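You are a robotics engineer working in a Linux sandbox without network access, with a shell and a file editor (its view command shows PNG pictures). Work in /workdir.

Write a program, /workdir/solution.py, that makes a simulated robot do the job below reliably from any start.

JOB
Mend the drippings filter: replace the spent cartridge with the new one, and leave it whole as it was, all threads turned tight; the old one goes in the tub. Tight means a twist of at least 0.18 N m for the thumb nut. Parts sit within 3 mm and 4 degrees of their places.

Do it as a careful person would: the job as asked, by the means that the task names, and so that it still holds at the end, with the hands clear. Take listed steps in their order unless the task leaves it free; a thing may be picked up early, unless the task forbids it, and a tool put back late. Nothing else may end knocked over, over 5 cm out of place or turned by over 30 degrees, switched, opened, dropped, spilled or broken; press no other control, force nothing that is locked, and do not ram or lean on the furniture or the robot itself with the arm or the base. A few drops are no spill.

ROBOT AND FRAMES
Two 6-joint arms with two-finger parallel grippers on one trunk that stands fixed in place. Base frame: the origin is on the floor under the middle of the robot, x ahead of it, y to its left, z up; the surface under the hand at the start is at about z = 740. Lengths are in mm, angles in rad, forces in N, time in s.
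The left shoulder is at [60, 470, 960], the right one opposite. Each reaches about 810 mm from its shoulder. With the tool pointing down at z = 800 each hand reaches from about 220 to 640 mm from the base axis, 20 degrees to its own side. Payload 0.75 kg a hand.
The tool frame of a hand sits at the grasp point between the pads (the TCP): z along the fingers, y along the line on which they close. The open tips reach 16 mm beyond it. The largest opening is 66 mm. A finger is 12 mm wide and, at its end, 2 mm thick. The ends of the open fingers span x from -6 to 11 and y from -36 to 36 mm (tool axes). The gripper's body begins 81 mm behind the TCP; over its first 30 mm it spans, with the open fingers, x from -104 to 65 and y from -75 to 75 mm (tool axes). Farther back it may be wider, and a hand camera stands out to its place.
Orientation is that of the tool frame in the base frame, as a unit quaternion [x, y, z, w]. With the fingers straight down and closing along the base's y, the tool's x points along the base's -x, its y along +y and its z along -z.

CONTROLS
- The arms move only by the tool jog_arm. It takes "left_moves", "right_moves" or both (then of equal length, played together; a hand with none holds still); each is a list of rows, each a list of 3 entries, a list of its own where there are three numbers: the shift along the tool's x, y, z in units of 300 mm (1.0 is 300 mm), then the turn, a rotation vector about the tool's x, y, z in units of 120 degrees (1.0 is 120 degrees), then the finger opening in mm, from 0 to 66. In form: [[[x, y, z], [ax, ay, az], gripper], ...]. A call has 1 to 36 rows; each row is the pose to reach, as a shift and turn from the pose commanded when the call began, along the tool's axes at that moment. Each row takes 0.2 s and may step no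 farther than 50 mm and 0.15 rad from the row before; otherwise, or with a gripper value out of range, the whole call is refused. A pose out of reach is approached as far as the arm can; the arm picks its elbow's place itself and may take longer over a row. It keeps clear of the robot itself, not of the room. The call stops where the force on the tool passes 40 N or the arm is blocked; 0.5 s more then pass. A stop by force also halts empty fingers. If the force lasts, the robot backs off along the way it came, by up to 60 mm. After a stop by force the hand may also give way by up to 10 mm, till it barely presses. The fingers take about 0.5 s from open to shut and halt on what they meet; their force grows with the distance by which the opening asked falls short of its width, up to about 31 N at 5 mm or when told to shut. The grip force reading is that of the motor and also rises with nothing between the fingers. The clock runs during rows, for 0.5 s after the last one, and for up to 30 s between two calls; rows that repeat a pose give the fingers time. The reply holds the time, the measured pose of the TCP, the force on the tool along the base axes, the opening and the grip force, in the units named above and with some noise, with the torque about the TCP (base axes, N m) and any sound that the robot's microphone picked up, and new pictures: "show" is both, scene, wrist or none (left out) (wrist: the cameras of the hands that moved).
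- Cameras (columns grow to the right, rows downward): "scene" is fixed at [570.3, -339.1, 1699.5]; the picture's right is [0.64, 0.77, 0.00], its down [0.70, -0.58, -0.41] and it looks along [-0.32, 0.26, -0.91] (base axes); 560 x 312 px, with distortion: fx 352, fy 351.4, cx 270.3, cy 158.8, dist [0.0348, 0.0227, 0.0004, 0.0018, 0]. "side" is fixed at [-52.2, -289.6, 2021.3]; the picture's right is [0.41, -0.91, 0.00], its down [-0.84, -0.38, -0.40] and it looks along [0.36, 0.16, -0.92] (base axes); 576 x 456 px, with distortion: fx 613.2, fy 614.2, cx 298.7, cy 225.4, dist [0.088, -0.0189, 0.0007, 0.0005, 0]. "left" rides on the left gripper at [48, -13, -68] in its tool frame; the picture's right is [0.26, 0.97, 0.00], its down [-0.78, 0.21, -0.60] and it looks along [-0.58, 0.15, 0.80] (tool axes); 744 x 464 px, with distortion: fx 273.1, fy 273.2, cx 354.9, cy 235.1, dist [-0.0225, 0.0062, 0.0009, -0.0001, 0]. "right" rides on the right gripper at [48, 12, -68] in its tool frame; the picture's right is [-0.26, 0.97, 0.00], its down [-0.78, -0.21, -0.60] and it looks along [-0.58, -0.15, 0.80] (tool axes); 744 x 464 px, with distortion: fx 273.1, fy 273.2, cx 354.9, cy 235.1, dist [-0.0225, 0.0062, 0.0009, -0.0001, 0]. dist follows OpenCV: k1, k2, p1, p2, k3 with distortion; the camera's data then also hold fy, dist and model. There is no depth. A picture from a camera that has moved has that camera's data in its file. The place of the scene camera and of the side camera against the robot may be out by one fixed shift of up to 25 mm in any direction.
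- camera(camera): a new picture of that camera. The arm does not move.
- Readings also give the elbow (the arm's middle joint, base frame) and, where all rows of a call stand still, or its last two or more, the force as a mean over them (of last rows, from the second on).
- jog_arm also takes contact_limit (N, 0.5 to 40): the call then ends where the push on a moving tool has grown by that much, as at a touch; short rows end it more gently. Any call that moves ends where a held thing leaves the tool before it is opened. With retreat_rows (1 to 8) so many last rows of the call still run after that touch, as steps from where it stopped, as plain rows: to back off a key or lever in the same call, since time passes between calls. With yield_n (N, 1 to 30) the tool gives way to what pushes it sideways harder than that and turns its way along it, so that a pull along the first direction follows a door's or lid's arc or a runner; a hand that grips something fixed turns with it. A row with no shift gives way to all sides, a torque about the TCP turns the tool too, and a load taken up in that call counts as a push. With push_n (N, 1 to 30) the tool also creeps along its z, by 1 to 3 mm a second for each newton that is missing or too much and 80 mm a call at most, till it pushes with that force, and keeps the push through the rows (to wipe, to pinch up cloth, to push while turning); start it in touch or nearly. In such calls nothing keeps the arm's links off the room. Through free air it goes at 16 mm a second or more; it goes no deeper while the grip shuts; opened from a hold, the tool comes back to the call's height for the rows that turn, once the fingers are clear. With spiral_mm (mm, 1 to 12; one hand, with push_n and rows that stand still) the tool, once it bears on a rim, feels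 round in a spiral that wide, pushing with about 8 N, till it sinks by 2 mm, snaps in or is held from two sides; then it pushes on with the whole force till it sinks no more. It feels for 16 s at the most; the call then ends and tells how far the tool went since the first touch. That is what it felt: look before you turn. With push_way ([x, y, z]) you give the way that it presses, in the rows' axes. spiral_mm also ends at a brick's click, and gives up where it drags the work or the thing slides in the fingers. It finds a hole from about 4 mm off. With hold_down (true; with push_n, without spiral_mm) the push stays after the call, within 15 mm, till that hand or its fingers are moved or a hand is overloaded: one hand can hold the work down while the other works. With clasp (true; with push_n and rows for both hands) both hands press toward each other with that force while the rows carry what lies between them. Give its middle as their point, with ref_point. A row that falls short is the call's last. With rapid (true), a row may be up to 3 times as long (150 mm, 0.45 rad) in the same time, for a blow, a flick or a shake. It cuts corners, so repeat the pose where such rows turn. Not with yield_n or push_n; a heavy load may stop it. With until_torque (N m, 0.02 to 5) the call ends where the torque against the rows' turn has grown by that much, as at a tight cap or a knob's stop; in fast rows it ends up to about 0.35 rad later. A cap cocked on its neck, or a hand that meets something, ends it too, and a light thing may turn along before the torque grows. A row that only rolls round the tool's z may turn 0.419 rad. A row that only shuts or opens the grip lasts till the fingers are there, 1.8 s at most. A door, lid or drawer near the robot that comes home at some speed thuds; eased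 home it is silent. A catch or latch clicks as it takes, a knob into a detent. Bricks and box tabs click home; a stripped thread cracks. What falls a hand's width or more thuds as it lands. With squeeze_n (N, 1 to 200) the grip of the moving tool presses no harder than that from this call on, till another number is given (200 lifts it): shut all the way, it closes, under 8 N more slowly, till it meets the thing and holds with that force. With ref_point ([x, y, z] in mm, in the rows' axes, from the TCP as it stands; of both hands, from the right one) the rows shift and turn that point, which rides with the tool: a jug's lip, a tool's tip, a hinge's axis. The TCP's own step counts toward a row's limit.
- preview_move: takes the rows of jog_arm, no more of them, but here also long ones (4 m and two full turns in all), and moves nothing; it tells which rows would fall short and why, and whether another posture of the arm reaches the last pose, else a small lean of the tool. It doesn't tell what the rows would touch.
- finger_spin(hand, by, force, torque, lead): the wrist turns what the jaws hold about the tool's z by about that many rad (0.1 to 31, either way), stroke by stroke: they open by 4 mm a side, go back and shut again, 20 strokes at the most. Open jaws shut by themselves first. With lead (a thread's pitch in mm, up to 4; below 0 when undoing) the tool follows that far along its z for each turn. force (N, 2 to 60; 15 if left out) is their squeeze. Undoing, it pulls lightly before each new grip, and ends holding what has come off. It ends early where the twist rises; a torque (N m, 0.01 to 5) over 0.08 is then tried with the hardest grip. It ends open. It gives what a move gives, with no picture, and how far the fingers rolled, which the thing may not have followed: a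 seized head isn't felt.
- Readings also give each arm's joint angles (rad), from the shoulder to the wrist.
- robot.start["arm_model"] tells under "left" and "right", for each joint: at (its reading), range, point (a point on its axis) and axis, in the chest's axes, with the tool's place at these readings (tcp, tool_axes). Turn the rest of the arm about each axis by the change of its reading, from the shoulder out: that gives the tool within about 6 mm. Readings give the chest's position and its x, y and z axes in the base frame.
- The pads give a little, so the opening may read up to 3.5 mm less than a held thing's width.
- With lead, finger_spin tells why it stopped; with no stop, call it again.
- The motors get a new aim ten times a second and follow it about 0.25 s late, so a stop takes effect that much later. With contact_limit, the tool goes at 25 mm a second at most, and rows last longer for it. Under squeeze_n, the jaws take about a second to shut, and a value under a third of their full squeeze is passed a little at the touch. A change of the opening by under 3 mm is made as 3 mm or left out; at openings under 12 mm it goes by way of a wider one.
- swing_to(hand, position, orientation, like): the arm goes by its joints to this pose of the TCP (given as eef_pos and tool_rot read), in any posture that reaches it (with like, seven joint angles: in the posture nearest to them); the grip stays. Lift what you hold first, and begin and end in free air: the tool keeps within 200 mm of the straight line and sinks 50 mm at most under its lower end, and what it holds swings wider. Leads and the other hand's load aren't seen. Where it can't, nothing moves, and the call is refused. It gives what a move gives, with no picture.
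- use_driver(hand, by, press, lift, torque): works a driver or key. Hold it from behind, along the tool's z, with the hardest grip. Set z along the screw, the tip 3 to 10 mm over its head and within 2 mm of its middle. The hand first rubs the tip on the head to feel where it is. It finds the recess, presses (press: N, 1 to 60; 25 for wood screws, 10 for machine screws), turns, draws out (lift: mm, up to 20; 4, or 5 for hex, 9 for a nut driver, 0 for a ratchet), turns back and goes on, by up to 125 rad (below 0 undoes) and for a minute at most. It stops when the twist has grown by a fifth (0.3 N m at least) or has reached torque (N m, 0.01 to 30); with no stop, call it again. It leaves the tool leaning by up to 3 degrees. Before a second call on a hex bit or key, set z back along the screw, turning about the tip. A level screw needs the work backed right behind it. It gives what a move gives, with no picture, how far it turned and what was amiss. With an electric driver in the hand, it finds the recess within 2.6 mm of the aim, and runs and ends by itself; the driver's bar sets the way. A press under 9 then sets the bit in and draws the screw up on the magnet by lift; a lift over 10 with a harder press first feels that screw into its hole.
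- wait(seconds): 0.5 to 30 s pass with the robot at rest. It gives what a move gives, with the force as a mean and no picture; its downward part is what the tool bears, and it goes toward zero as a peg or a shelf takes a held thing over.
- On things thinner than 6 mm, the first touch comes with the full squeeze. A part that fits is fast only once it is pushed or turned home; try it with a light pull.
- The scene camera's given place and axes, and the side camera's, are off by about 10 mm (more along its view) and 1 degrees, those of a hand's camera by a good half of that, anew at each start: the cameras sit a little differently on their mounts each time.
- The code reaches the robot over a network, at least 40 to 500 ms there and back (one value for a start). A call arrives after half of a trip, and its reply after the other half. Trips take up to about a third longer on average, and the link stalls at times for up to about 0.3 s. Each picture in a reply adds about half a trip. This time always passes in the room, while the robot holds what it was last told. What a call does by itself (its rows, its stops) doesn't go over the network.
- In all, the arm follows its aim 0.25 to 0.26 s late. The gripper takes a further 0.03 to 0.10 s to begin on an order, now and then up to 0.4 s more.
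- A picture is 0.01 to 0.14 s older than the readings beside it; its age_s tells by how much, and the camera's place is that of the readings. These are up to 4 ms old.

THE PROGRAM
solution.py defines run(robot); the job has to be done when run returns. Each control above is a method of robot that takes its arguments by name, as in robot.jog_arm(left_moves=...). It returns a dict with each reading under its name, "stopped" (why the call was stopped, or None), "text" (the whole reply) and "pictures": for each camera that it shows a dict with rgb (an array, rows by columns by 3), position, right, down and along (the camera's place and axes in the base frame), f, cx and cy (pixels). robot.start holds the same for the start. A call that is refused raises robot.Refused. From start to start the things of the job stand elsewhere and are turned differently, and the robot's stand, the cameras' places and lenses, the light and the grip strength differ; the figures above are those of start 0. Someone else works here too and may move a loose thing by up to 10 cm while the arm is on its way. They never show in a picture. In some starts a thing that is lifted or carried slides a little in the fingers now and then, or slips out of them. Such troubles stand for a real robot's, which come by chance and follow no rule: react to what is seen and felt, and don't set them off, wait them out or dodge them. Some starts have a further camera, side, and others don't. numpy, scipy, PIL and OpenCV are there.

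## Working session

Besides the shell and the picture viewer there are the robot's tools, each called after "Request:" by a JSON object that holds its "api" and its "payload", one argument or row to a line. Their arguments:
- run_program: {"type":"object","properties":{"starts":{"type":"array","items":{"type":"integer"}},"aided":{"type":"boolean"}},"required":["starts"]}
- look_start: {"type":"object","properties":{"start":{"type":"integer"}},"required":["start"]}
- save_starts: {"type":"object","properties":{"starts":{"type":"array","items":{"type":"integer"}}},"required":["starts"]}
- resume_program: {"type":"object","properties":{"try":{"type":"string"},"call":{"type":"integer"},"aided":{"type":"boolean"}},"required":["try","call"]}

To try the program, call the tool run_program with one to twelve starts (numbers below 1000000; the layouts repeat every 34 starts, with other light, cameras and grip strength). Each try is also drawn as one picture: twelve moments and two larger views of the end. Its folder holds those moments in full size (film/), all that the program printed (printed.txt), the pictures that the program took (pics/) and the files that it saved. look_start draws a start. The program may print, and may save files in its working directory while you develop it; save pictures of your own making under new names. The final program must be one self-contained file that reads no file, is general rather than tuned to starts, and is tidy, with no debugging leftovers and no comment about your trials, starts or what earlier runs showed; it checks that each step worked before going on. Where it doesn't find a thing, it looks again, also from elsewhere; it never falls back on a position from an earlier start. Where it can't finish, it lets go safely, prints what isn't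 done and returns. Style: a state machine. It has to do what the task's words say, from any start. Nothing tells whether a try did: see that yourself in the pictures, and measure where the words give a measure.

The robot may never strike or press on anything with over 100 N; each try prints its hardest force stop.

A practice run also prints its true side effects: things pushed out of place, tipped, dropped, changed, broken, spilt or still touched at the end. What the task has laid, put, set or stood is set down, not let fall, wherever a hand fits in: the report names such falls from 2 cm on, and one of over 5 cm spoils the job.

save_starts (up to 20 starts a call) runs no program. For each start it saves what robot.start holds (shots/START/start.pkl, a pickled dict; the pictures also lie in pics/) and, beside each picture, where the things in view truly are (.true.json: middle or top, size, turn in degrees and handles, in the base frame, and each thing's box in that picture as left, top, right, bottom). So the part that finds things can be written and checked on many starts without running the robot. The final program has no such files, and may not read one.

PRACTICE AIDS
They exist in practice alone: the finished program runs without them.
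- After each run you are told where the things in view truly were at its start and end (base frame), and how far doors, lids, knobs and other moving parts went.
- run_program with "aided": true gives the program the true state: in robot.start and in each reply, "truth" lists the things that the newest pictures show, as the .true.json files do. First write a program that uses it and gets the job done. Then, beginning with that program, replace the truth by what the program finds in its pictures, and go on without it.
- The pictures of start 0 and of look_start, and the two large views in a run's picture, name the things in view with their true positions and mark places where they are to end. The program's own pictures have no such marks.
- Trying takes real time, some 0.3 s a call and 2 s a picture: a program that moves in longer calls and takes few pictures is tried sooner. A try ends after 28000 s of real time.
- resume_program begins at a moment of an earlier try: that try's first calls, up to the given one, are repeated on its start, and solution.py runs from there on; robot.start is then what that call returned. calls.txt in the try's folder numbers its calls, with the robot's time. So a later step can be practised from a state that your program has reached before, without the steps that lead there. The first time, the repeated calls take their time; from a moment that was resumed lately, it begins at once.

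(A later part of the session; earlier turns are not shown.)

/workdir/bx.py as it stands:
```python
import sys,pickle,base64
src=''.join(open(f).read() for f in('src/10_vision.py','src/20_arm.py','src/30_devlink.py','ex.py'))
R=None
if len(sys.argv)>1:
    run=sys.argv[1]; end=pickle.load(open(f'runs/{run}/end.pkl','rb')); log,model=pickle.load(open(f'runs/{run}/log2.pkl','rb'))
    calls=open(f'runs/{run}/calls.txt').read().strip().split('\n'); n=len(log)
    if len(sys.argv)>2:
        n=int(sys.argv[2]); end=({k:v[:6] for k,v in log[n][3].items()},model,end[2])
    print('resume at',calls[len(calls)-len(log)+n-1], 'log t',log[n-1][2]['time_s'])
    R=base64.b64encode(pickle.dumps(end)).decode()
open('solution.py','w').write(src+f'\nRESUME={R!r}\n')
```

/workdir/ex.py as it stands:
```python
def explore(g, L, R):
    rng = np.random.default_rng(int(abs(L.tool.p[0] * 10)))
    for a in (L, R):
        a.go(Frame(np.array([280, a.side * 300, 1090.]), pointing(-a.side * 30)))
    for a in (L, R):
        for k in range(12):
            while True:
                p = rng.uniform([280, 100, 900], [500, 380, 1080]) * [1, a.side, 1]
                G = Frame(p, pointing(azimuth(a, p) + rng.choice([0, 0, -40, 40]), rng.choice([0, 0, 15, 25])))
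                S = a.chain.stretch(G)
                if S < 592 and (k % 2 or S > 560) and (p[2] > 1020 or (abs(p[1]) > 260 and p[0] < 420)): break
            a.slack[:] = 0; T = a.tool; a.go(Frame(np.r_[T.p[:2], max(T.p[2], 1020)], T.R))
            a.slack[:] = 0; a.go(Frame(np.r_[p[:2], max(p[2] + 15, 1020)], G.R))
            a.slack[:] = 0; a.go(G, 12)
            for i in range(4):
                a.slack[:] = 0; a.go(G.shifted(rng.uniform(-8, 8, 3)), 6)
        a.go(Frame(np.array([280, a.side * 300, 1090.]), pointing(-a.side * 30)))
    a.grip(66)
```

```bash
cd /workdir && ls && wc -l src/*.py ex.py dev.py bx.py && cat src/10_vision.py
```

```text
base.py
bx.py
bx.sh
dev.py
ex.py
fing.py
fing2.py
geo.py
lg.sh
mont.py
pics
runs
shots
solution.py
src
start0
t1.py
t2.py
tmp
  372 src/10_vision.py
  230 src/20_arm.py
  103 src/20_arm0.py
  135 src/30_devlink.py
   18 ex.py
   88 dev.py
   11 bx.py
  957 total
import math
from dataclasses import dataclass

import cv2
import numpy as np
from scipy.optimize import least_squares
from scipy.spatial.transform import Rotation

UP = np.array([0.0, 0.0, 1.0])


# ------------------------------------------------------------------ geometry

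def unit(v):
    v = np.asarray(v, float)
    return v / np.linalg.norm(v, axis=-1, keepdims=True)


def turn(vector):
    """Rotation matrix of a rotation vector."""
    return Rotation.from_rotvec(vector).as_matrix()


def turn_of(matrix):
    """Rotation vector of a rotation matrix."""
    return Rotation.from_matrix(matrix).as_rotvec()


def swing(a, b):
    """The least rotation that takes direction a to direction b."""
    axis = np.cross(a, b)
    size = np.linalg.norm(axis)
    return turn(axis / size * math.atan2(size, np.dot(a, b))) if size > 1e-9 else np.eye(3)


def degrees_between(a, b):
    return math.degrees(math.atan2(np.linalg.norm(np.cross(a, b)), np.dot(a, b)))


def across(axis):
    """Two unit vectors square to an axis and to each other."""
    u = unit(np.cross(axis, [1.0, 0, 0] if abs(axis[0]) < 0.8 else [0, 1.0, 0]))
    return u, np.cross(axis, u)


@dataclass
class Frame:
    """A position and axes (as columns)."""
    p: np.ndarray
    R: np.ndarray

    def __matmul__(self, other):
        if isinstance(other, Axis):
            return Axis(self.p + self.R @ other.p, self.R @ other.a)
        return Frame(self.p + self.R @ other.p, self.R @ other.R)

    def inverse(self):
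        return Frame(-self.R.T @ self.p, self.R.T)

    def shifted(self, by):
        return Frame(self.p + np.asarray(by, float), self.R)


@dataclass
class Axis:
    """Where a round part is: the middle of its foot and its upward direction."""
    p: np.ndarray
    a: np.ndarray

    def at(self, height):
        return self.p + height * self.a

    def raised(self, height):
        return Axis(self.at(height), self.a)


# ------------------------------------------------------------------ pictures

class View:
    """A picture with its lens, taken from a given frame (columns: right, down, along)."""

    def __init__(self, picture, frame=None):
        self.rgb = np.ascontiguousarray(picture["rgb"])
        self.height, self.width = self.rgb.shape[:2]
        self.focal = np.array([picture["f"], picture.get("fy", picture["f"])], float)
        self.centre = np.array([picture["cx"], picture["cy"]], float)
        self.dist = np.array(picture.get("dist", np.zeros(5)), float)
        if frame is None:
            axes = np.array([picture["right"], picture["down"], picture["along"]], float).T
            frame = Frame(np.array(picture["position"], float), turn(turn_of(axes)))
        self.frame = frame
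        self.hidden = np.zeros((self.height, self.width), np.uint8)
        light = np.percentile(self.rgb, 80)
        self.tone = np.sqrt(cv2.GaussianBlur(self.rgb.astype(np.float32), (0, 0), 0.7) / light + 0.04)
        self.tone = self.tone.astype(np.float32)
        self._slopes = {}

    def project(self, points):
        q = (np.asarray(points, float) - self.frame.p) @ self.frame.R
        depth = np.maximum(q[..., 2], 1.0)
        x, y = np.clip(q[..., 0] / depth, -3, 3), np.clip(q[..., 1] / depth, -3, 3)
        k1, k2, p1, p2, k3 = self.dist
        s = x * x + y * y
        gain = 1 + s * (k1 + s * (k2 + s * k3))
        return np.stack([x * gain + 2 * p1 * x * y + p2 * (s + 2 * x * x),
                         y * gain + 2 * p2 * x * y + p1 * (s + 2 * y * y)], -1) * self.focal + self.centre

    def rays(self, pixels):
        lens = np.array([[self.focal[0], 0, self.centre[0]], [0, self.focal[1], self.centre[1]], [0, 0, 1]])
        flat = cv2.undistortPoints(np.asarray(pixels, float).reshape(-1, 1, 2), lens, self.dist).reshape(-1, 2)
        return unit(np.c_[flat, np.ones(len(flat))] @ self.frame.R.T)

    def on_level(self, pixels, z):
        rays = self.rays(pixels)
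        return self.frame.p + rays * ((z - self.frame.p[2]) / np.minimum(rays[:, 2:], -1e-3))

    def shows(self, pixels, margin=3):
        u, v = np.round(pixels[..., 0]).astype(int), np.round(pixels[..., 1]).astype(int)
        inside = (u >= margin) & (u < self.width - margin) & (v >= margin) & (v < self.height - margin)
        return inside & (self.hidden[np.clip(v, 0, self.height - 1), np.clip(u, 0, self.width - 1)] == 0)

    def hide(self, corners, grow=5):
        """Marks the outline of a convex body as not showing the scene."""
        outline = cv2.convexHull(np.round(self.project(corners)).astype(np.int32))
        cv2.fillConvexPoly(self.hidden, outline, 1)
        cv2.polylines(self.hidden, [outline], True, 1, grow)

    @staticmethod
    def sample(image, pixels):
        flat = pixels.reshape(-1, 2).astype(np.float32)
        count = len(flat)
        flat = np.resize(flat, ((count // 1000 + 1) * 1000, 2)).reshape(-1, 1000, 2)
        found = cv2.remap(image, flat, None, cv2.INTER_LINEAR, borderMode=cv2.BORDER_REPLICATE)
        return found.reshape((-1,) + image.shape[2:])[:count].reshape(pixels.shape[:-1] + image.shape[2:])

    def slopes(self, blur):
        """Structure tensor of the colour slopes: xx, xy, yy."""
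        if blur not in self._slopes:
            gx = cv2.Sobel(self.tone, cv2.CV_32F, 1, 0, scale=0.125)
            gy = cv2.Sobel(self.tone, cv2.CV_32F, 0, 1, scale=0.125)
            tensor = np.dstack([(gx * gx).mean(2), (gx * gy).mean(2), (gy * gy).mean(2)])
            size = tensor[..., 0] + tensor[..., 2]
            tensor = tensor / (size + EDGE_SLOPE ** 2)[..., None]
            tensor[self.hidden > 0] = 0
            self._slopes[blur] = cv2.GaussianBlur(tensor, (0, 0), blur) if blur else tensor
        return self._slopes[blur]

    def edge_score(self, pixels, normals, blur):
        """How much of an edge square to each normal lies at each pixel, from -1 to 1."""
        t = self.sample(self.slopes(blur), pixels)
        nx, ny = normals[..., 0], normals[..., 1]
        return (t[..., 0] - t[..., 2]) * (nx * nx - ny * ny) + 4 * t[..., 1] * nx * ny

    def find_edges(self, pixels, normals, reach, brighter=False):
        """Offset and slope of the likeliest edge along each normal."""
        steps = np.arange(-reach - 1, reach + 1.01, 0.5)
        profile = self.sample(self.tone, pixels[:, None] + normals[:, None] * steps[:, None])
        change = profile[:, 2:] - profile[:, :-2]
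        slope = change.mean(2) if brighter else np.sqrt((change ** 2).mean(2))
        low, mid, high = slope[:, :-2], slope[:, 1:-1], slope[:, 2:]
        steps = steps[2:-2]
        merit = (mid >= low) * (mid > high) * np.sqrt(np.maximum(mid, 0)) * np.exp(-0.5 * (steps / reach * 1.3) ** 2)
        best = (np.arange(len(pixels)), merit.argmax(1))
        shift = 0.25 * (low[best] - high[best]) / np.minimum(low[best] - 2 * mid[best] + high[best], -1e-6)
        return steps[best[1]] + np.clip(shift, -0.5, 0.5), mid[best] * (merit[best] > 0)

    def normals(self, points, tangents):
        pixels = self.project(points)
        along = unit(self.project(points + 0.1 * tangents) - pixels + 1e-9)
        return pixels, np.stack([-along[..., 1], along[..., 0]], -1)


EDGE_SLOPE = 0.015

# ------------------------------------------------- the fingers in a hand's camera

# Straight outline edges of the finger on the tool's +y side (y counts from its pad).
FINGER_EDGES = (((14.31, 13.9, -12), (9.08, 2.69, 14), 20),
                ((7.5, 0, 15.62), (1.0, -0.1, 15.41), 10),
                ((-2.22, 0.25, 12), (-13.89, 3.5, -20), 20),
                ((-13.89, 3.5, -20), (-22.99, 6.01, -45), 12))
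FINGER_BODIES = (np.array([(9, 0, 15.8), (-1, 0, 15.8), (9, 2.2, 15.8), (20, 5.5, -40), (20, 25, -40),
                           (-26, 6, -55), (-26, 25, -55)], float),
                 np.array([(x, y, z) for y in (5.5, 25) for x, z in
                           ((20, -40), (26, -44), (30, -51), (29, -58), (23, -64), (22, -70), (-26, -55))], float))


def finger_points(points, gap, side):
    return (points + [0, gap / 2, 0]) * [1, side, 1]


def finger_outline(gap):
    """Points of both fingers' outlines with tangents that leave the finger on one side."""
    points, tangents = [], []
    for side in (-1, 1):
        for start, end, count in FINGER_EDGES:
            points.append(finger_points(np.linspace(start, end, count), gap, side))
            tangents.append(np.tile(unit(np.subtract(end, start)) * [side, 1, side], (count, 1)))
    return np.vstack(points), np.vstack(tangents)


def find_mount(nominal, shots):
    """The camera's true frame on its gripper, from pictures of the fingers at known openings."""
    views = [(View(picture, nominal), finger_outline(gap)) for picture, gap in shots]

    def mount(v):
        return Frame(nominal.p + v[:3], turn(np.radians(v[3:])) @ nominal.R)

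    view, (points, tangents) = views[0]
    grey = cv2.GaussianBlur(view.tone.mean(2), (0, 0), 2)
    grid = np.mgrid[-15:15.1:1.5, -15:15.1:1.5, -15:15.1:1.5].reshape(3, -1).T
    pixels, normals = view.normals(points[::2] - grid[:, None], tangents[::2])
    contrast = view.sample(grey, pixels + 3 * normals) - view.sample(grey, pixels - 3 * normals)
    v = np.r_[grid[np.clip(contrast, 0, 0.25).sum(1).argmax()], 0, 0, 0]
    for reach in (8, 5, 3, 2, 2):
        found = []
        for view, (points, tangents) in views:
            view.frame = mount(v)
            pixels, normals = view.normals(points, tangents)
            offset, slope = view.find_edges(pixels, normals, reach, brighter=True)
            good = (slope > 0.02) & view.shows(pixels)
            found.append((view, points[good], (pixels + normals * offset[:, None])[good], normals[good]))

        def misses(v):
            out = []
            for view, points, edges, normals in found:
                view.frame = mount(v)
                out.append(((view.project(points) - edges) * normals).sum(1) / 0.4)
            return np.concatenate(out + [v / [6, 6, 6, 0.5, 0.5, 0.5]])

        v = least_squares(misses, v, loss="cauchy", f_scale=reach / 2).x
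    return mount(v), np.sum(np.abs(misses(v)[:-6]) < 2) / sum(len(outline[0]) for _, outline in views)


# ------------------------------------------------------------------ round parts

@dataclass(frozen=True)
class Shape:
    """A turned part. Edges: (radius, height); walls: (radius, foot, top); solids: (bore, radius, foot, top)."""
    edges: tuple
    walls: tuple = ()
    solids: tuple = ()

    def raised(self, by):
        return Shape(tuple((r, z + by) for r, z in self.edges),
                     tuple((r, a + by, b + by) for r, a, b in self.walls),
                     tuple((i, r, a + by, b + by) for i, r, a, b in self.solids))

    def __add__(self, other):
        return Shape(self.edges + other.edges, self.walls + other.walls, self.solids + other.solids)

    def covers(self, place, points, eye, grow=0.0):
        """Which points this shape hides from an eye."""
        start, way = points - place.p, eye - points
        z0, dz = start @ place.a, way @ place.a
        dz = np.where(np.abs(dz) < 1e-6, 1e-6, dz)
        flat0, flat = start - z0[:, None] * place.a, way - dz[:, None] * place.a
        nearest = -(flat0 * flat).sum(1) / ((flat * flat).sum(1) + 1e-9)
        covered = np.zeros(len(points), bool)
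        for bore, radius, foot, top in self.solids:
            ends = np.array([(foot - grow - z0) / dz, (top + grow - z0) / dz])
            first, last = np.maximum(ends.min(0), 0), np.minimum(ends.max(0), 1)
            r_first, r_last, r_least = (np.linalg.norm(flat0 + t[:, None] * flat, axis=1)
                                        for t in (first, last, np.clip(nearest, first, last)))
            covered |= (first < last) & (r_least < radius + grow) & (np.maximum(r_first, r_last) > bore - grow)
        return covered

    def outline(self, place, view, others=(), spacing=4.0):
        """Points and tangents of the edges that a view shows."""
        u, v = across(place.a)
        to_eye = view.frame.p - place.p
        step = spacing * np.linalg.norm(view.frame.p - place.at(self.edges[0][1])) / view.focal[0]
        points, tangents = [], []
        for radius, z in self.edges:
            angle = np.linspace(0, 2 * np.pi, int(np.clip(2 * np.pi * radius / step, 20, 160)), endpoint=False)
            cos, sin = np.cos(angle)[:, None], np.sin(angle)[:, None]
            points.append(place.at(z) + radius * (cos * u + sin * v))
            tangents.append(cos * v - sin * u)
        flat = to_eye - (to_eye @ place.a) * place.a
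        distance = np.linalg.norm(flat)
        for radius, foot, top in self.walls:
            if distance > 1.1 * radius:
                cos = radius / distance
                slant = distance / np.linalg.norm(to_eye - foot * place.a)
                heights = np.linspace(foot, top, int(np.clip((top - foot) * slant / step, 2, 40)) + 2)[1:-1]
                for side in (-1, 1):
                    out = cos * unit(flat) + side * math.sqrt(1 - cos * cos) * np.cross(place.a, unit(flat))
                    points.append(place.p + radius * out + heights[:, None] * place.a)
                    tangents.append(np.tile(place.a, (len(heights), 1)))
        points, tangents = np.vstack(points), np.vstack(tangents)
        seen = ~self.covers(place, points, view.frame.p, -0.3) & ((points - view.frame.p) @ view.frame.R[:, 2] > 15)
        for shape, other in others:
            seen &= ~shape.covers(other, points, view.frame.p, 1.0)
        return points[seen], tangents[seen]


@dataclass
class Fit:
    place: Axis
    share: float
    count: int
    spread: np.ndarray = None


def refine(shape, place, views, expected, loose, tilt, others=(), reaches=(5, 3, 2, 1.5)):
    """Pulls a part's place onto the edges. It is expected within loose mm and tilt degrees of a place."""
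    pivot = shape.edges[0][1]
    firm = np.r_[np.ones(3) / loose, np.ones(2) / math.radians(tilt)]
    for reach in reaches:
        u, v = across(place.a)
        middle = place.at(pivot)
        rows, misses, weights, count = [], [], [], 0
        for view in views:
            points, tangents = shape.outline(place, view, others)
            pixels, normals = view.normals(points, tangents)
            seen = view.shows(pixels)
            if seen.sum() < 4:
                continue
            points, pixels, normals = points[seen], pixels[seen], normals[seen]
            offset, slope = view.find_edges(pixels, normals, reach)
            moves = list(np.eye(3)) + [np.cross(u, points - middle), np.cross(v, points - middle)]
            rows.append(np.array([((view.project(points + 1e-3 * m) - pixels) * normals).sum(1) * 1e3 for m in moves]).T)
            misses.append(offset)
            aligned = view.edge_score(pixels + normals * offset[:, None], normals, 0.8) > 0.08
            weights.append(slope ** 2 / (slope ** 2 + EDGE_SLOPE ** 2) * aligned)
            count += len(points)
        if count < 8:
            return Fit(place, 0.0, 0)
        rows, misses, weights = np.vstack(rows), np.concatenate(misses), np.concatenate(weights)
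        lean = np.cross(place.a, expected.a)
        pull = np.r_[expected.at(pivot) - middle, lean @ u, lean @ v]
        step = np.zeros(5)
        for scale in (reach, reach / 2, reach / 3, reach / 3):
            trust = weights / (1 + ((misses - rows @ step) / scale) ** 2) ** 2
            normal = rows.T @ (rows * trust[:, None]) + np.diag(firm ** 2)
            step = np.linalg.solve(normal, rows.T @ (trust * misses) + firm ** 2 * pull)
        axis = turn(step[3] * u + step[4] * v) @ place.a
        place = Axis(middle + step[:3] - pivot * axis, axis)
    agreeing = weights / (1 + ((misses - rows @ step) / 0.8) ** 4)
    return Fit(place, float(agreeing.mean()), count, np.sqrt(np.diag(np.linalg.inv(normal))))


def locate(shape, expected, view, within, tilt, others=(), tries=5):
    """Searches a view for a part that lies within so many mm (level, up) of the expected place."""
    within = np.broadcast_to(np.asarray(within, float), 2)
    pivot = expected.at(shape.edges[0][1])
    pixel = np.linalg.norm(pivot - view.frame.p) / view.focal[0]
    step = max(2.0 * pixel, within[0] / 16)
    level = np.arange(-math.floor(within[0] / step), math.floor(within[0] / step) + 1) * step
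    lifts = np.linspace(-within[1], within[1], 2 * min(round(within[1] / step / 1.5), 5) + 1) * (within[1] > step)
    u, v = across(expected.a)
    grid = np.array([a * u + b * v + c * expected.a for a in level for b in level for c in lifts
                     if math.hypot(a, b) <= within[0] + step / 2])
    points, tangents = shape.outline(expected, view, others)
    if len(points) < 8:
        return Fit(expected, 0.0, 0)
    pick = slice(None, None, max(1, len(points) // 140))
    _, normals = view.normals(points[pick], tangents[pick])
    pixels = view.project(points[pick] + grid[:, None])
    seen = view.shows(pixels)
    score = (view.edge_score(pixels, normals, round(0.6 * step / pixel, 1)) * seen).sum(1) / (seen.sum(1) + 0.3 * seen.shape[1])
    fits = []
    for _ in range(tries):
        best = score.argmax()
        if score[best] < 0:
            break
        guess = Axis(expected.p + grid[best], expected.a)
        fits.append(refine(shape, guess, [view], expected, np.r_[within[0], within[0], within[1]], tilt, others,
                           (max(5, 1.5 * step / pixel), 4, 3, 2, 1.5)))
        score[np.linalg.norm(grid - grid[best], axis=1) < 2.6 * step] = -1
    most = max([fit.count for fit in fits] + [1])
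    return max(fits, key=lambda fit: fit.share * min(1, fit.count / most / 0.7), default=Fit(expected, 0.0, 0))
```

```bash
cd /workdir && cat src/20_arm.py
```

```text
# ------------------------------------------------------------------ the arms

def pointing(yaw, lean=0.0):
    """Tool axes with the fingers down, their tips leant toward yaw and the camera behind (degrees)."""
    return turn(UP * math.radians(yaw)) @ turn([0, -math.radians(lean), 0]) @ np.diag([-1.0, 1.0, -1.0])


def between(a, b, step, degrees):
    """Frames on the straight way from a to b, with b as the last."""
    rotation = turn_of(a.R.T @ b.R)
    count = max(1, math.ceil(max(np.linalg.norm(b.p - a.p) / step, math.degrees(np.linalg.norm(rotation)) / degrees)))
    return [Frame(a.p + (b.p - a.p) * k / count, a.R @ turn(rotation * k / count)) for k in range(1, count + 1)]


class Chain:
    """The six joints of an arm: waist, shoulder, elbow, forearm roll, wrist pitch, wrist roll."""

    def __init__(self, model, chest):
        self.used = [j for j, axis in enumerate(model["axis"]) if any(axis)]
        self.at = np.array(model["at"])[self.used]
        self.range = np.array(model["range"])[self.used]
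        self.points = np.array(model["point"])[self.used] @ chest.R.T + chest.p
        self.axes = unit(np.array(model["axis"])[self.used]) @ chest.R.T
        self.tool = chest @ Frame(np.array(model["tcp"]), turn(turn_of(np.array(model["tool_axes"]).T)))
        self.shoulder = self.points[1]
        self.hand = np.linalg.norm(self.tool.p - self.points[4])

    def links(self, q):
        """The tool's frame, and each joint's point and axis."""
        frame, points, axes = Frame(np.zeros(3), np.eye(3)), [], []
        for point, axis, R in zip(self.points, self.axes, turn(self.axes * (q - self.at)[:, None])):
            points.append(frame.p + frame.R @ point)
            axes.append(frame.R @ axis)
            frame = frame @ Frame(point - R @ point, R)
        return frame @ self.tool, np.array(points), np.array(axes)

    def forward(self, q):
        return self.links(q)[0]

    def inverse(self, goal, q):
        q = np.array(q, float)
        for _ in range(40):
            tool, points, axes = self.links(q)
            miss = np.r_[goal.p - tool.p, 200 * turn_of(goal.R @ tool.R.T)]
            if np.abs(miss).max() < 0.01:
                break
            J = np.vstack([np.cross(axes, tool.p - points).T, 200 * axes.T])
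            step = np.linalg.solve(J.T @ J + 4 * np.eye(6), J.T @ miss)
            q += step * min(1, 0.3 / np.abs(step).max())
            q[2] = max(q[2], STRAIGHT_ELBOW)
        return q

    def stretch(self, tool):
        """Distance from the shoulder to the wrist."""
        return np.linalg.norm(tool.p - self.hand * tool.R[:, 2] - self.shoulder)


STRAIGHT_ELBOW = 0.27
NOMINAL_MOUNT = {"left": Frame(np.array([47.6, -12.5, -67.8]), turn(turn_of(np.array(
                     [[0.2565, 0.9665, 0], [-0.7755, 0.2058, -0.597], [-0.577, 0.1531, 0.8022]]).T))),
                 "right": Frame(np.array([47.6, 12.5, -67.8]), turn(turn_of(np.array(
                     [[-0.2565, 0.9665, 0], [-0.7755, -0.2058, -0.597], [-0.577, -0.1531, 0.8022]]).T)))}


class Arm:
    """One arm, moved in true base coordinates: it allows for its joints' reading errors and friction."""

    def __init__(self, link, name):
        self.link, self.name = link, name
        self.side = 1 if name == "left" else -1
        chest = Frame(np.array(link.state["chest position"], float), turn(turn_of(np.array(link.state["chest axes"]).T)))
        self.chain = Chain(link.state["arm_model"][name], chest)
        self.mount = NOMINAL_MOUNT[name]
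        self.errors = np.zeros(6)
        self.slack = np.zeros((2, 6))
        self.sightings = []
        self.opening = 66.0
        self.aim = self.q

    # readings

    def reading(self, what):
        return self.link.state[f"{self.name}_{what}"]

    @property
    def q(self):
        pose = Frame(np.array(self.reading("eef_pos"), float), Rotation.from_quat(self.reading("tool_rot")).as_matrix())
        return self.chain.inverse(pose, np.array(self.reading("joint angles"))[self.chain.used])

    @property
    def gap(self):
        return self.reading("finger_gap")

    @property
    def force(self):
        return np.array(self.reading("wrist_force"), float)

    @property
    def tool(self):
        return self.true_tool(self.q, self.errors)

    def sag(self, q):
        """How far the hand's weight bends the two wrist joints."""
        tool, points, axes = self.chain.links(q)
        return -np.cross(axes, tool.p - 120 * tool.R[:, 2] - points)[:, 2] * [0, 0, 0, 1.5e-4, 1.5e-4, 0]

    def true_tool(self, q, errors):
        return self.chain.forward(q + errors + self.sag(q))

    def joints_for(self, tool, seed):
        q = self.chain.inverse(tool, seed + self.errors)
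        return q - self.errors - self.sag(q)

    # seeing

    def picture(self):
        return self.send([self.aim], show="wrist")["pictures"][self.name]

    def look(self):
        picture, tool = self.picture(), self.tool
        view = View(picture, tool @ self.mount)
        for side in (-1, 1):
            for body in FINGER_BODIES:
                view.hide(finger_points(body, self.gap, side) @ tool.R.T + tool.p)
        return view

    def learn(self, name, place):
        """Refits the joints' errors to all sightings of upright things; gives the place anew."""
        q = self.q
        self.sightings.append((name, q, self.sag(q), self.tool.inverse() @ place))
        names = sorted({sighting[0] for sighting in self.sightings})

        def misses(errors):
            out = [errors / math.radians(1.3)]
            for thing in names:
                places = [(self.chain.forward(q + errors + sag) @ seen, np.linalg.norm(seen.p))
                          for key, q, sag, seen in self.sightings if key == thing]
                middle = np.mean([place.p for place, _ in places], 0)
                out += [np.r_[(place.p - middle) / (0.8 + far / 200), place.a[:2] / math.radians(0.4)] for place, far in places]
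            return np.concatenate(out)

        self.errors = least_squares(misses, self.errors, loss="soft_l1", x_scale=0.01).x
        return self.tool @ self.sightings[-1][3]

    # moving

    def dead_band(self, q):
        """How far each joint's aim must lead it before it turns down, and up."""
        lever = np.linalg.norm((self.chain.links(q)[1][4] - self.chain.shoulder)[:2])
        band = [[-0.15, -0.35 - lever / 350, -0.6, -0.22, -0.4, -0.25], [0.15, 0.7, 0.45, 0.22, 0.33, 0.25]]
        return np.radians(band) + self.slack

    def send(self, aims, **options):
        """One call that takes the joints' aims through a list of values."""
        start = self.chain.forward(self.aim)
        frames, origin = [], start.inverse()
        for aim in aims:
            frames += between(frames[-1] if frames else start, self.chain.forward(aim), 48, 8.3)
        if len(frames) > 36:
            self.send(aims[:len(aims) // 2], **options)
            return self.send(aims[len(aims) // 2:], **options)
        rows = [[((origin @ f).p / 300).tolist(), (turn_of((origin @ f).R) / math.radians(120)).tolist(), float(self.opening)]
                for f in frames]
        reply = self.link.call("jog_arm", **{f"{self.name}_moves": rows}, **options)
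        self.aim = np.array(aims[-1])
        if reply["stopped"] or "push_n" in options or "yield_n" in options:
            self.find_aim()
        return reply

    def find_aim(self):
        """After the robot has moved the aim by itself."""
        q = self.q
        self.aim = q + self.dead_band(q).mean(0)

    def follow(self, frames, **options):
        """Takes the tool through frames, with each joint's aim leading it across its dead band."""
        q = last = first = self.q
        lead, way, aims = self.aim - q, np.zeros(6), []
        for frame in frames:
            q = self.joints_for(frame, q)
            moved = np.abs(q - last) > STILL_JOINT
            way = np.where(moved, np.sign(q - last), way)
            low, high = self.dead_band(q)
            last = np.where(moved, q, last)
            aims.append(last + np.where(way > 0, high, np.where(way < 0, low, lead)))
            aims[-1][2] = max(aims[-1][2], STRAIGHT_ELBOW)
        reply = self.send(aims, **options)
        if not (reply["stopped"] or options):
            short = np.clip(last - self.q, -0.02, 0.02) * np.abs(way)
            both = np.abs(last - first) > 0.05
            self.slack += 0.8 * short * np.array([(way < 0) | both, (way > 0) | both])
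        return reply

    def go(self, goal, step=35.0, degrees=6.5, **options):
        """Straight to a frame, slowing at the end."""
        fine, q = between(self.tool, goal, step / 8, degrees / 8), self.q
        effort = []
        for frame in fine:
            last, q = q, self.joints_for(frame, q)
            effort.append(max(1 / 8, np.abs((q - last) / JOINT_STEP).max()))
        effort = np.cumsum(effort)
        total = effort[-1]
        count = math.ceil(total) + (total > 1)
        speed = np.minimum(1, np.minimum(np.arange(count) + 1, count - np.arange(count)) / 2)
        picks = np.searchsorted(effort, np.cumsum(speed) / speed.sum() * total - 1e-9)
        return self.follow([fine[k] for k in picks], **options)

    def miss(self, goal, tip=(0, 0, 0)):
        """How far a point that rides with the tool, and the tool's turn, are from a goal."""
        tool = self.tool
        return goal.p + goal.R @ tip - tool.p - tool.R @ tip, math.degrees(np.linalg.norm(turn_of(goal.R @ tool.R.T)))

    def settle(self, goal, within=1.0, tip=(0, 0, 0), tries=8):
        for _ in range(tries):
            off, angle = self.miss(goal, tip)
            if np.linalg.norm(off * [1, 1, 0.6]) < within and angle < 0.4 + 0.5 * within:
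                return True
            self.follow([goal])
        return False

    def grip(self, opening, squeeze=200):
        self.opening = opening
        self.send([self.aim] * 2, squeeze_n=squeeze)
        return self.gap


JOINT_STEP = np.array([0.08, 0.06, 0.08, 0.12, 0.12, 0.14])
STILL_JOINT = np.radians([0.03, 0.06, 0.06, 0.1, 0.08, 0.15])
```

```bash
cd /workdir && cat src/30_devlink.py; cat ex.py; cat bx.py; cat lg.sh
```

```text
import pickle
class Link:
    def __init__(s, robot):
        s.robot = robot; s.state = dict(robot.start); s.n = 0; s.log = []; s.txt = []; s.arms = {}; s.memo = {}
    def say(s, *a): s.txt.append(' '.join(str(np.round(x, 2)) if isinstance(x, (np.ndarray, float)) else str(x) for x in a))
    def call(s, name, **kw):
        r = getattr(s.robot, name)(**kw); s.state.update(r); s.n += 1
        h = kw.get('hand') or ('left' if 'left_moves' in kw else 'right' if 'right_moves' in kw else None)
        s.log.append((name, h, {**{k: v for k, v in s.state.items() if k != 'arm_model'}, 'pictures': r.get('pictures') or {}}, {k: (a.errors.copy(), a.mount.p, a.mount.R, a.slack.copy(), a.opening, a.aim.copy(), kw) for k, a in s.arms.items()}))
        if h:
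            a = s.arms[h]; T = a.tool
            s.say(s.n, h[0], {k: (len(v) if 'moves' in k else v) for k, v in kw.items() if k != 'hand'}, 't', r['time_s'], 'at', np.round(T.p, 1), 'z', np.round(np.degrees(T.R[:2, 2]), 1), 'F', r[h + '_wrist_force'], 'Tz', r[h + '_ft_torque'][2], 'gap', r[h + '_finger_gap'], r[h + '_grasp_force'], r['stopped'] or '', [l for l in r['text'].split('\n') if not l.startswith(('left_', 'right_', 'chest', 'time', 'left joints', 'right joints'))] or '')
        return r
    def dump(s):
        pickle.dump((s.log, s.state['arm_model']), open('log2.pkl', 'wb')); pickle.dump(({k: (a.errors, a.mount.p, a.mount.R, a.slack, a.opening, a.aim) for k, a in s.arms.items()}, s.state['arm_model'], s.memo), open('end.pkl', 'wb')); open('log.txt', 'w').write('\n'.join(s.txt).replace("'", '') + '\n')
    def truth(s):
        for t in s.state.get('truth', []):
            if 'centre' in t and not any(w in t['name'] for w in ('label','leaflet','box','tub','wall')): s.say('    truth', t['name'], t['centre'], t.get('size'), 'yaw', t.get('yaw'), 'tilt', t.get('tilt'), t.get('foot_top_z'), t.get('handles',''))

def calibrate(a):
    shots = []
    for o in (44, 66):
        a.grip(o); shots.append((a.picture(), a.gap))
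    a.mount, q = find_mount(NOMINAL_MOUNT[a.name], shots[::-1]); a.link.say('mount', a.name, a.mount.p, q)

def run(robot):
    g = Link(robot)
    if RESUME:
        import base64
        arms, g.state['arm_model'], g.memo = pickle.loads(base64.b64decode(RESUME))
    for h in ('left', 'right'):
        a = g.arms[h] = Arm(g, h)
        if RESUME:
            a.errors, p, R, a.slack, a.opening, a.aim = arms[h]; a.mount = Frame(p, R)
    try: explore(g, g.arms['left'], g.arms['right'])
    finally: g.dump()

LID=Shape(((58,1.5),(13.7,31.5),(14.7,20.4)),((14.3,21,31),),((0,14,21,31),(0,57.8,0,1.5),(0,35,0,6)))
WHOLE=LID+Shape(((63,-113.5),(55,-112.7)),(),((0,54.3,-113,0),(0,62,-193,-114)))
def eye_on(a, point, yaw, lean, far):
    R = pointing(yaw, lean); cam = Frame(np.zeros(3), R) @ a.mount
    return Frame(point - unit(R @ [-48, 0, 85]) * far - cam.p, R)
def azimuth(a, p): d = p - a.chain.shoulder; return math.degrees(math.atan2(d[1], d[0]))
def survey(g, a, lid):
    az = azimuth(a, lid.p)
    for dy, lean, far in ((0, 25, 210), (35, 15, 190), (-35, 15, 190), (0, 0, 150)):
        a.go(eye_on(a, lid.at(10), az + dy, lean, far)); f = locate(WHOLE, lid, a.look(), (30, 20), 4)
        lid = a.learn('filter', f.place); g.say('lid', lid.p, np.degrees(lid.a[:2]), f.share, 'errors', np.degrees(a.errors))
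        lid = Axis(lid.p, UP)
    return lid
BASKET=Shape(((58.4,0),(47.7,0),(43.5,-25.5),(7,-2.8),(6.8,-25.5)),((7,-25,-3),),((47.7,58.3,-3,0),(0,7,-25.5,-2.8),(45,48,-28,-8),(0,45,-28,-25.5)))
BASE=Shape(((63,-113.5),(55,-112.7)),(),((52.5,54.3,-113,-3),(0,62,-193,-114)))
def arrive(g, a, G, w=1.0, up=25):
    a.go(G.shifted([0, 0, up])); a.settle(G.shifted([0, 0, up]), 2, tries=3)
    a.go(G, 12); g.say('settled', a.settle(G, w), *a.miss(G))
def park(g, a, P, opening, high):
    a.go(Frame(np.r_[P.p[:2], high], P.R)); a.go(P.shifted([0, 0, 20])); a.look()
    a.go(P.shifted([0, 0, -12]), 3, contact_limit=4); a.grip(opening); a.go(Frame(P.p + [0, 0, 50], P.R)); a.look(); g.truth()
    a.go(Frame(np.r_[P.p[:2], high], P.R)); a.grip(66)
# origin: top of the crock's step
CROCK=Shape(((63,-8.2),(50.9,-8.2),(48.6,0)),(),((0,62,-88,-8.2),(0,48.5,-8,0)))
SEAL=Shape(((28.1,5.1),(28.1,0.2)),(),((0,27.6,0,5.5),))
STACK=Shape(((28.2,43.1),(28.3,40.1),(14.1,66.5),(13.8,57.8),(3.2,67.2)),((26,9,38),(14,58,66)),((0,25,6,40),(0,27.8,40,43),(0,10.8,43,52),(0,13.6,57.8,66.5)))
def roll(a, to, step=0.41, **opts):
    by = (to - a.aim[5]); s = np.sign(a.chain.links(a.aim)[2][5] @ a.chain.forward(a.aim).R[:, 2]); n = max(1, math.ceil(abs(by) / step))
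    rows = [[[0, 0, 0], [0, 0, float(s * by * k / n / math.radians(120))], float(a.opening)] for k in range(1, n + 1)]
    r = a.link.call('jog_arm', **{a.name + '_moves': rows}, **opts)
    a.aim = a.aim.copy(); a.aim[5] = to if not r['stopped'] else a.q[5]
    return r
def lean_on(a, way):
    """Aim at the edge of the dead bands for a move by way, plus the move."""
    q = a.q; d = a.joints_for(a.tool.shifted(way), q) - q; lo, hi = a.dead_band(q)
    aim = q + d + np.where(d > 2e-4, hi, np.where(d < -2e-4, lo, (lo + hi) / 2)); a.send([aim, aim])
def relax(a):
    q = a.q; a.send([q + a.dead_band(q).mean(0)])
NUT=Shape(((14.1,14.5),(13.8,5.8),(3.2,15.2)),((14,6,14),),((0,13.6,5.8,14.5),))
GIVE = np.radians([0.3, 0.19, 0.25, 1.2, 1.0, 5.0])
def sync(a):
    T = a.chain.forward(a.aim); like = np.zeros(7); like[a.chain.used] = a.aim
    a.link.call('swing_to', hand=a.name, position=T.p.tolist(), orientation=Rotation.from_matrix(T.R).as_quat().tolist(), like=like.tolist()); a.slack[:] = 0
def press(a, q, newtons):
    tool, P, A = a.chain.links(q); tau = np.cross(A, tool.p - P) @ [0, 0, -newtons / 1000]; lo, hi = a.dead_band(q)
    aim = q + GIVE * tau + np.where(tau > 0.3, hi, np.where(tau < -0.3, lo, (lo + hi) / 2)); aim[5] = a.aim[5]
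    a.send([(aim + a.aim) / 2, aim])
import itertools
SCATTER = np.radians([0.08, 0.16, 0.13, 0.08, 0.08, 0.1])
def ease(a, goal, tip=(0, 0, 0), loose_z=1.5, loose_tilt=0.6, rest=True):
    q = a.q; tool = a.tool; _, points, axes = a.chain.links(q + a.errors); at = tool.p + tool.R @ tip
    weight = 1 / np.r_[0.3, 0.3, loose_z, np.radians([loose_tilt, loose_tilt, 3])]
    J = np.vstack([np.cross(axes, at - points).T, axes.T]) * weight[:, None]
    want = np.r_[goal.p + goal.R @ tip - at, turn_of(goal.R @ tool.R.T)] * weight
    best = (np.inf, None)
    for moving in itertools.product((False, True), repeat=6):
        moving = np.array(moving); step = np.zeros(6)
        if moving.any(): step[moving] = np.linalg.lstsq(J[:, moving], want, rcond=None)[0]
        cost = np.sum((J @ step - want) ** 2) + np.sum((J * SCATTER * moving) ** 2)
        if cost < best[0]: best = (cost, step)
    step = best[1]; low, high = a.dead_band(q); way = np.sign(step)
    mid = (low + high) / 2
    aim = q + step + np.where(way > 0, high, np.where(way < 0, low, mid))
    a.send([aim]); short = (q + step - a.q)
    a.link.say('   step', np.degrees(step), 'short', np.degrees(short))
    a.slack += 0.5 * np.clip(short, -0.02, 0.02) * np.array([way < 0, way > 0])
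    return step
DISC=Shape(((28.2,3.1),(28.3,0.1),(11,12),(11,3.2)),((11,3.5,11.5),),((0,27.8,0,3),(0,10.8,3,12)))
CART=Shape(((26,34),(26,0.3),(26,31),(3.8,34)),((26,3,31),),((0,25.5,0,34),))
def tr(g, name):
    return next((np.array(t['centre']) for t in g.state.get('truth', []) if t['name'] == name), None)
def trial(g, a, shape, base, c, held, offsets, name, depth=10, spiral=False):
    az = azimuth(a, c.p); R = pointing(az)
    for off in offsets:
        d = turn(UP * math.radians(az)) @ np.r_[off, 0]
        def goal(h): return Frame(c.at(64 + h) + d - R @ held.p, R)
        a.go(goal(20), 10); a.go(goal(3), 8)
        for k in range(2):
            for i in range(3):
                if np.linalg.norm(a.miss(goal(3), held.p)[0][:2]) > 0.45: ease(a, goal(3), held.p)
            v = a.look(); T = a.tool; n = refine(shape, T @ held, [v], T @ held, 2, 1.5); held = T.inverse() @ n.place
            f = refine(base, c, [v], c, 3, 1, [(shape, n.place)]); c = Axis(f.place.at(30) - 30 * UP, UP)
        seen = turn(-UP * math.radians(az)) @ (n.place.p - c.at(64)); z0 = a.tool.p[2]; t0 = tr(g, 'drippings crock')
        if spiral:
            r = a.send([a.aim] * 2, push_n=6, spiral_mm=5); g.say('RES', r['text'][-300:].replace('\n', ' | '))
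        else: a.go(goal(3 - depth), 2)
        v = a.look(); T = a.tool; n2 = refine(shape, T @ held, [v], T @ held, 2, 1.5)
        g.say('RES', off, 'seen', seen, 'shares', n.share, f.share, 'sank', z0 - a.tool.p[2], 'now', turn(-UP * math.radians(az)) @ (n2.place.p - c.at(64)), 'F', a.force, 'crock', t0, tr(g, 'drippings crock'), tr(g, name), 'held', held.p)
        a.go(a.tool.shifted([0, 0, 20]), 5)
    return c, held
def take(g, a, shape, place, h, opening, lean=0, x=0, az=None, extra=None):
    az = azimuth(a, place.p) if az is None else az; R = pointing(az, lean); a.grip(opening)
    for up in (60, 25):
        a.go(Frame(place.at(h + up) - x * R[:, 0], R)); f = locate(shape + extra if extra else shape, place, a.look(), (14, 6), 1.5); place = Axis(f.place.p, UP); g.say('RES take', place.p, f.share)
    G = Frame(place.at(h) - x * R[:, 0], R); a.go(G, 10)
    for i in range(2): ease(a, G)
    a.look(); a.grip(0); a.look(); g.say('RES gap', a.gap)
    return place, a.tool.inverse() @ place
def explore(g, L, R):
    rng = np.random.default_rng(int(abs(L.tool.p[0] * 10)))
    for a in (L, R):
        a.go(Frame(np.array([280, a.side * 300, 1090.]), pointing(-a.side * 30)))
    for a in (L, R):
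        for k in range(12):
            while True:
                p = rng.uniform([280, 100, 900], [500, 380, 1080]) * [1, a.side, 1]
                G = Frame(p, pointing(azimuth(a, p) + rng.choice([0, 0, -40, 40]), rng.choice([0, 0, 15, 25])))
                S = a.chain.stretch(G)
                if S < 592 and (k % 2 or S > 560) and (p[2] > 1020 or (abs(p[1]) > 260 and p[0] < 420)): break
            a.slack[:] = 0; T = a.tool; a.go(Frame(np.r_[T.p[:2], max(T.p[2], 1020)], T.R))
            a.slack[:] = 0; a.go(Frame(np.r_[p[:2], max(p[2] + 15, 1020)], G.R))
            a.slack[:] = 0; a.go(G, 12)
            for i in range(4):
                a.slack[:] = 0; a.go(G.shifted(rng.uniform(-8, 8, 3)), 6)
        a.go(Frame(np.array([280, a.side * 300, 1090.]), pointing(-a.side * 30)))
    a.grip(66)
import sys,pickle,base64
src=''.join(open(f).read() for f in('src/10_vision.py','src/20_arm.py','src/30_devlink.py','ex.py'))
R=None
if len(sys.argv)>1:
    run=sys.argv[1]; end=pickle.load(open(f'runs/{run}/end.pkl','rb')); log,model=pickle.load(open(f'runs/{run}/log2.pkl','rb'))
    calls=open(f'runs/{run}/calls.txt').read().strip().split('\n'); n=len(log)
    if len(sys.argv)>2:
        n=int(sys.argv[2]); end=({k:v[:6] for k,v in log[n][3].items()},model,end[2])
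    print('resume at',calls[len(calls)-len(log)+n-1], 'log t',log[n-1][2]['time_s'])
    R=base64.b64encode(pickle.dumps(end)).decode()
open('solution.py','w').write(src+f'\nRESUME={R!r}\n')
#!/bin/bash
cat /workdir/runs/$1*/log.txt | sed 's/left_moves/n/; s/right_moves/n/' | grep -v -E "truth (new|hopper|strainer|filter lid|red)" | cut -c1-${2:-330}
```

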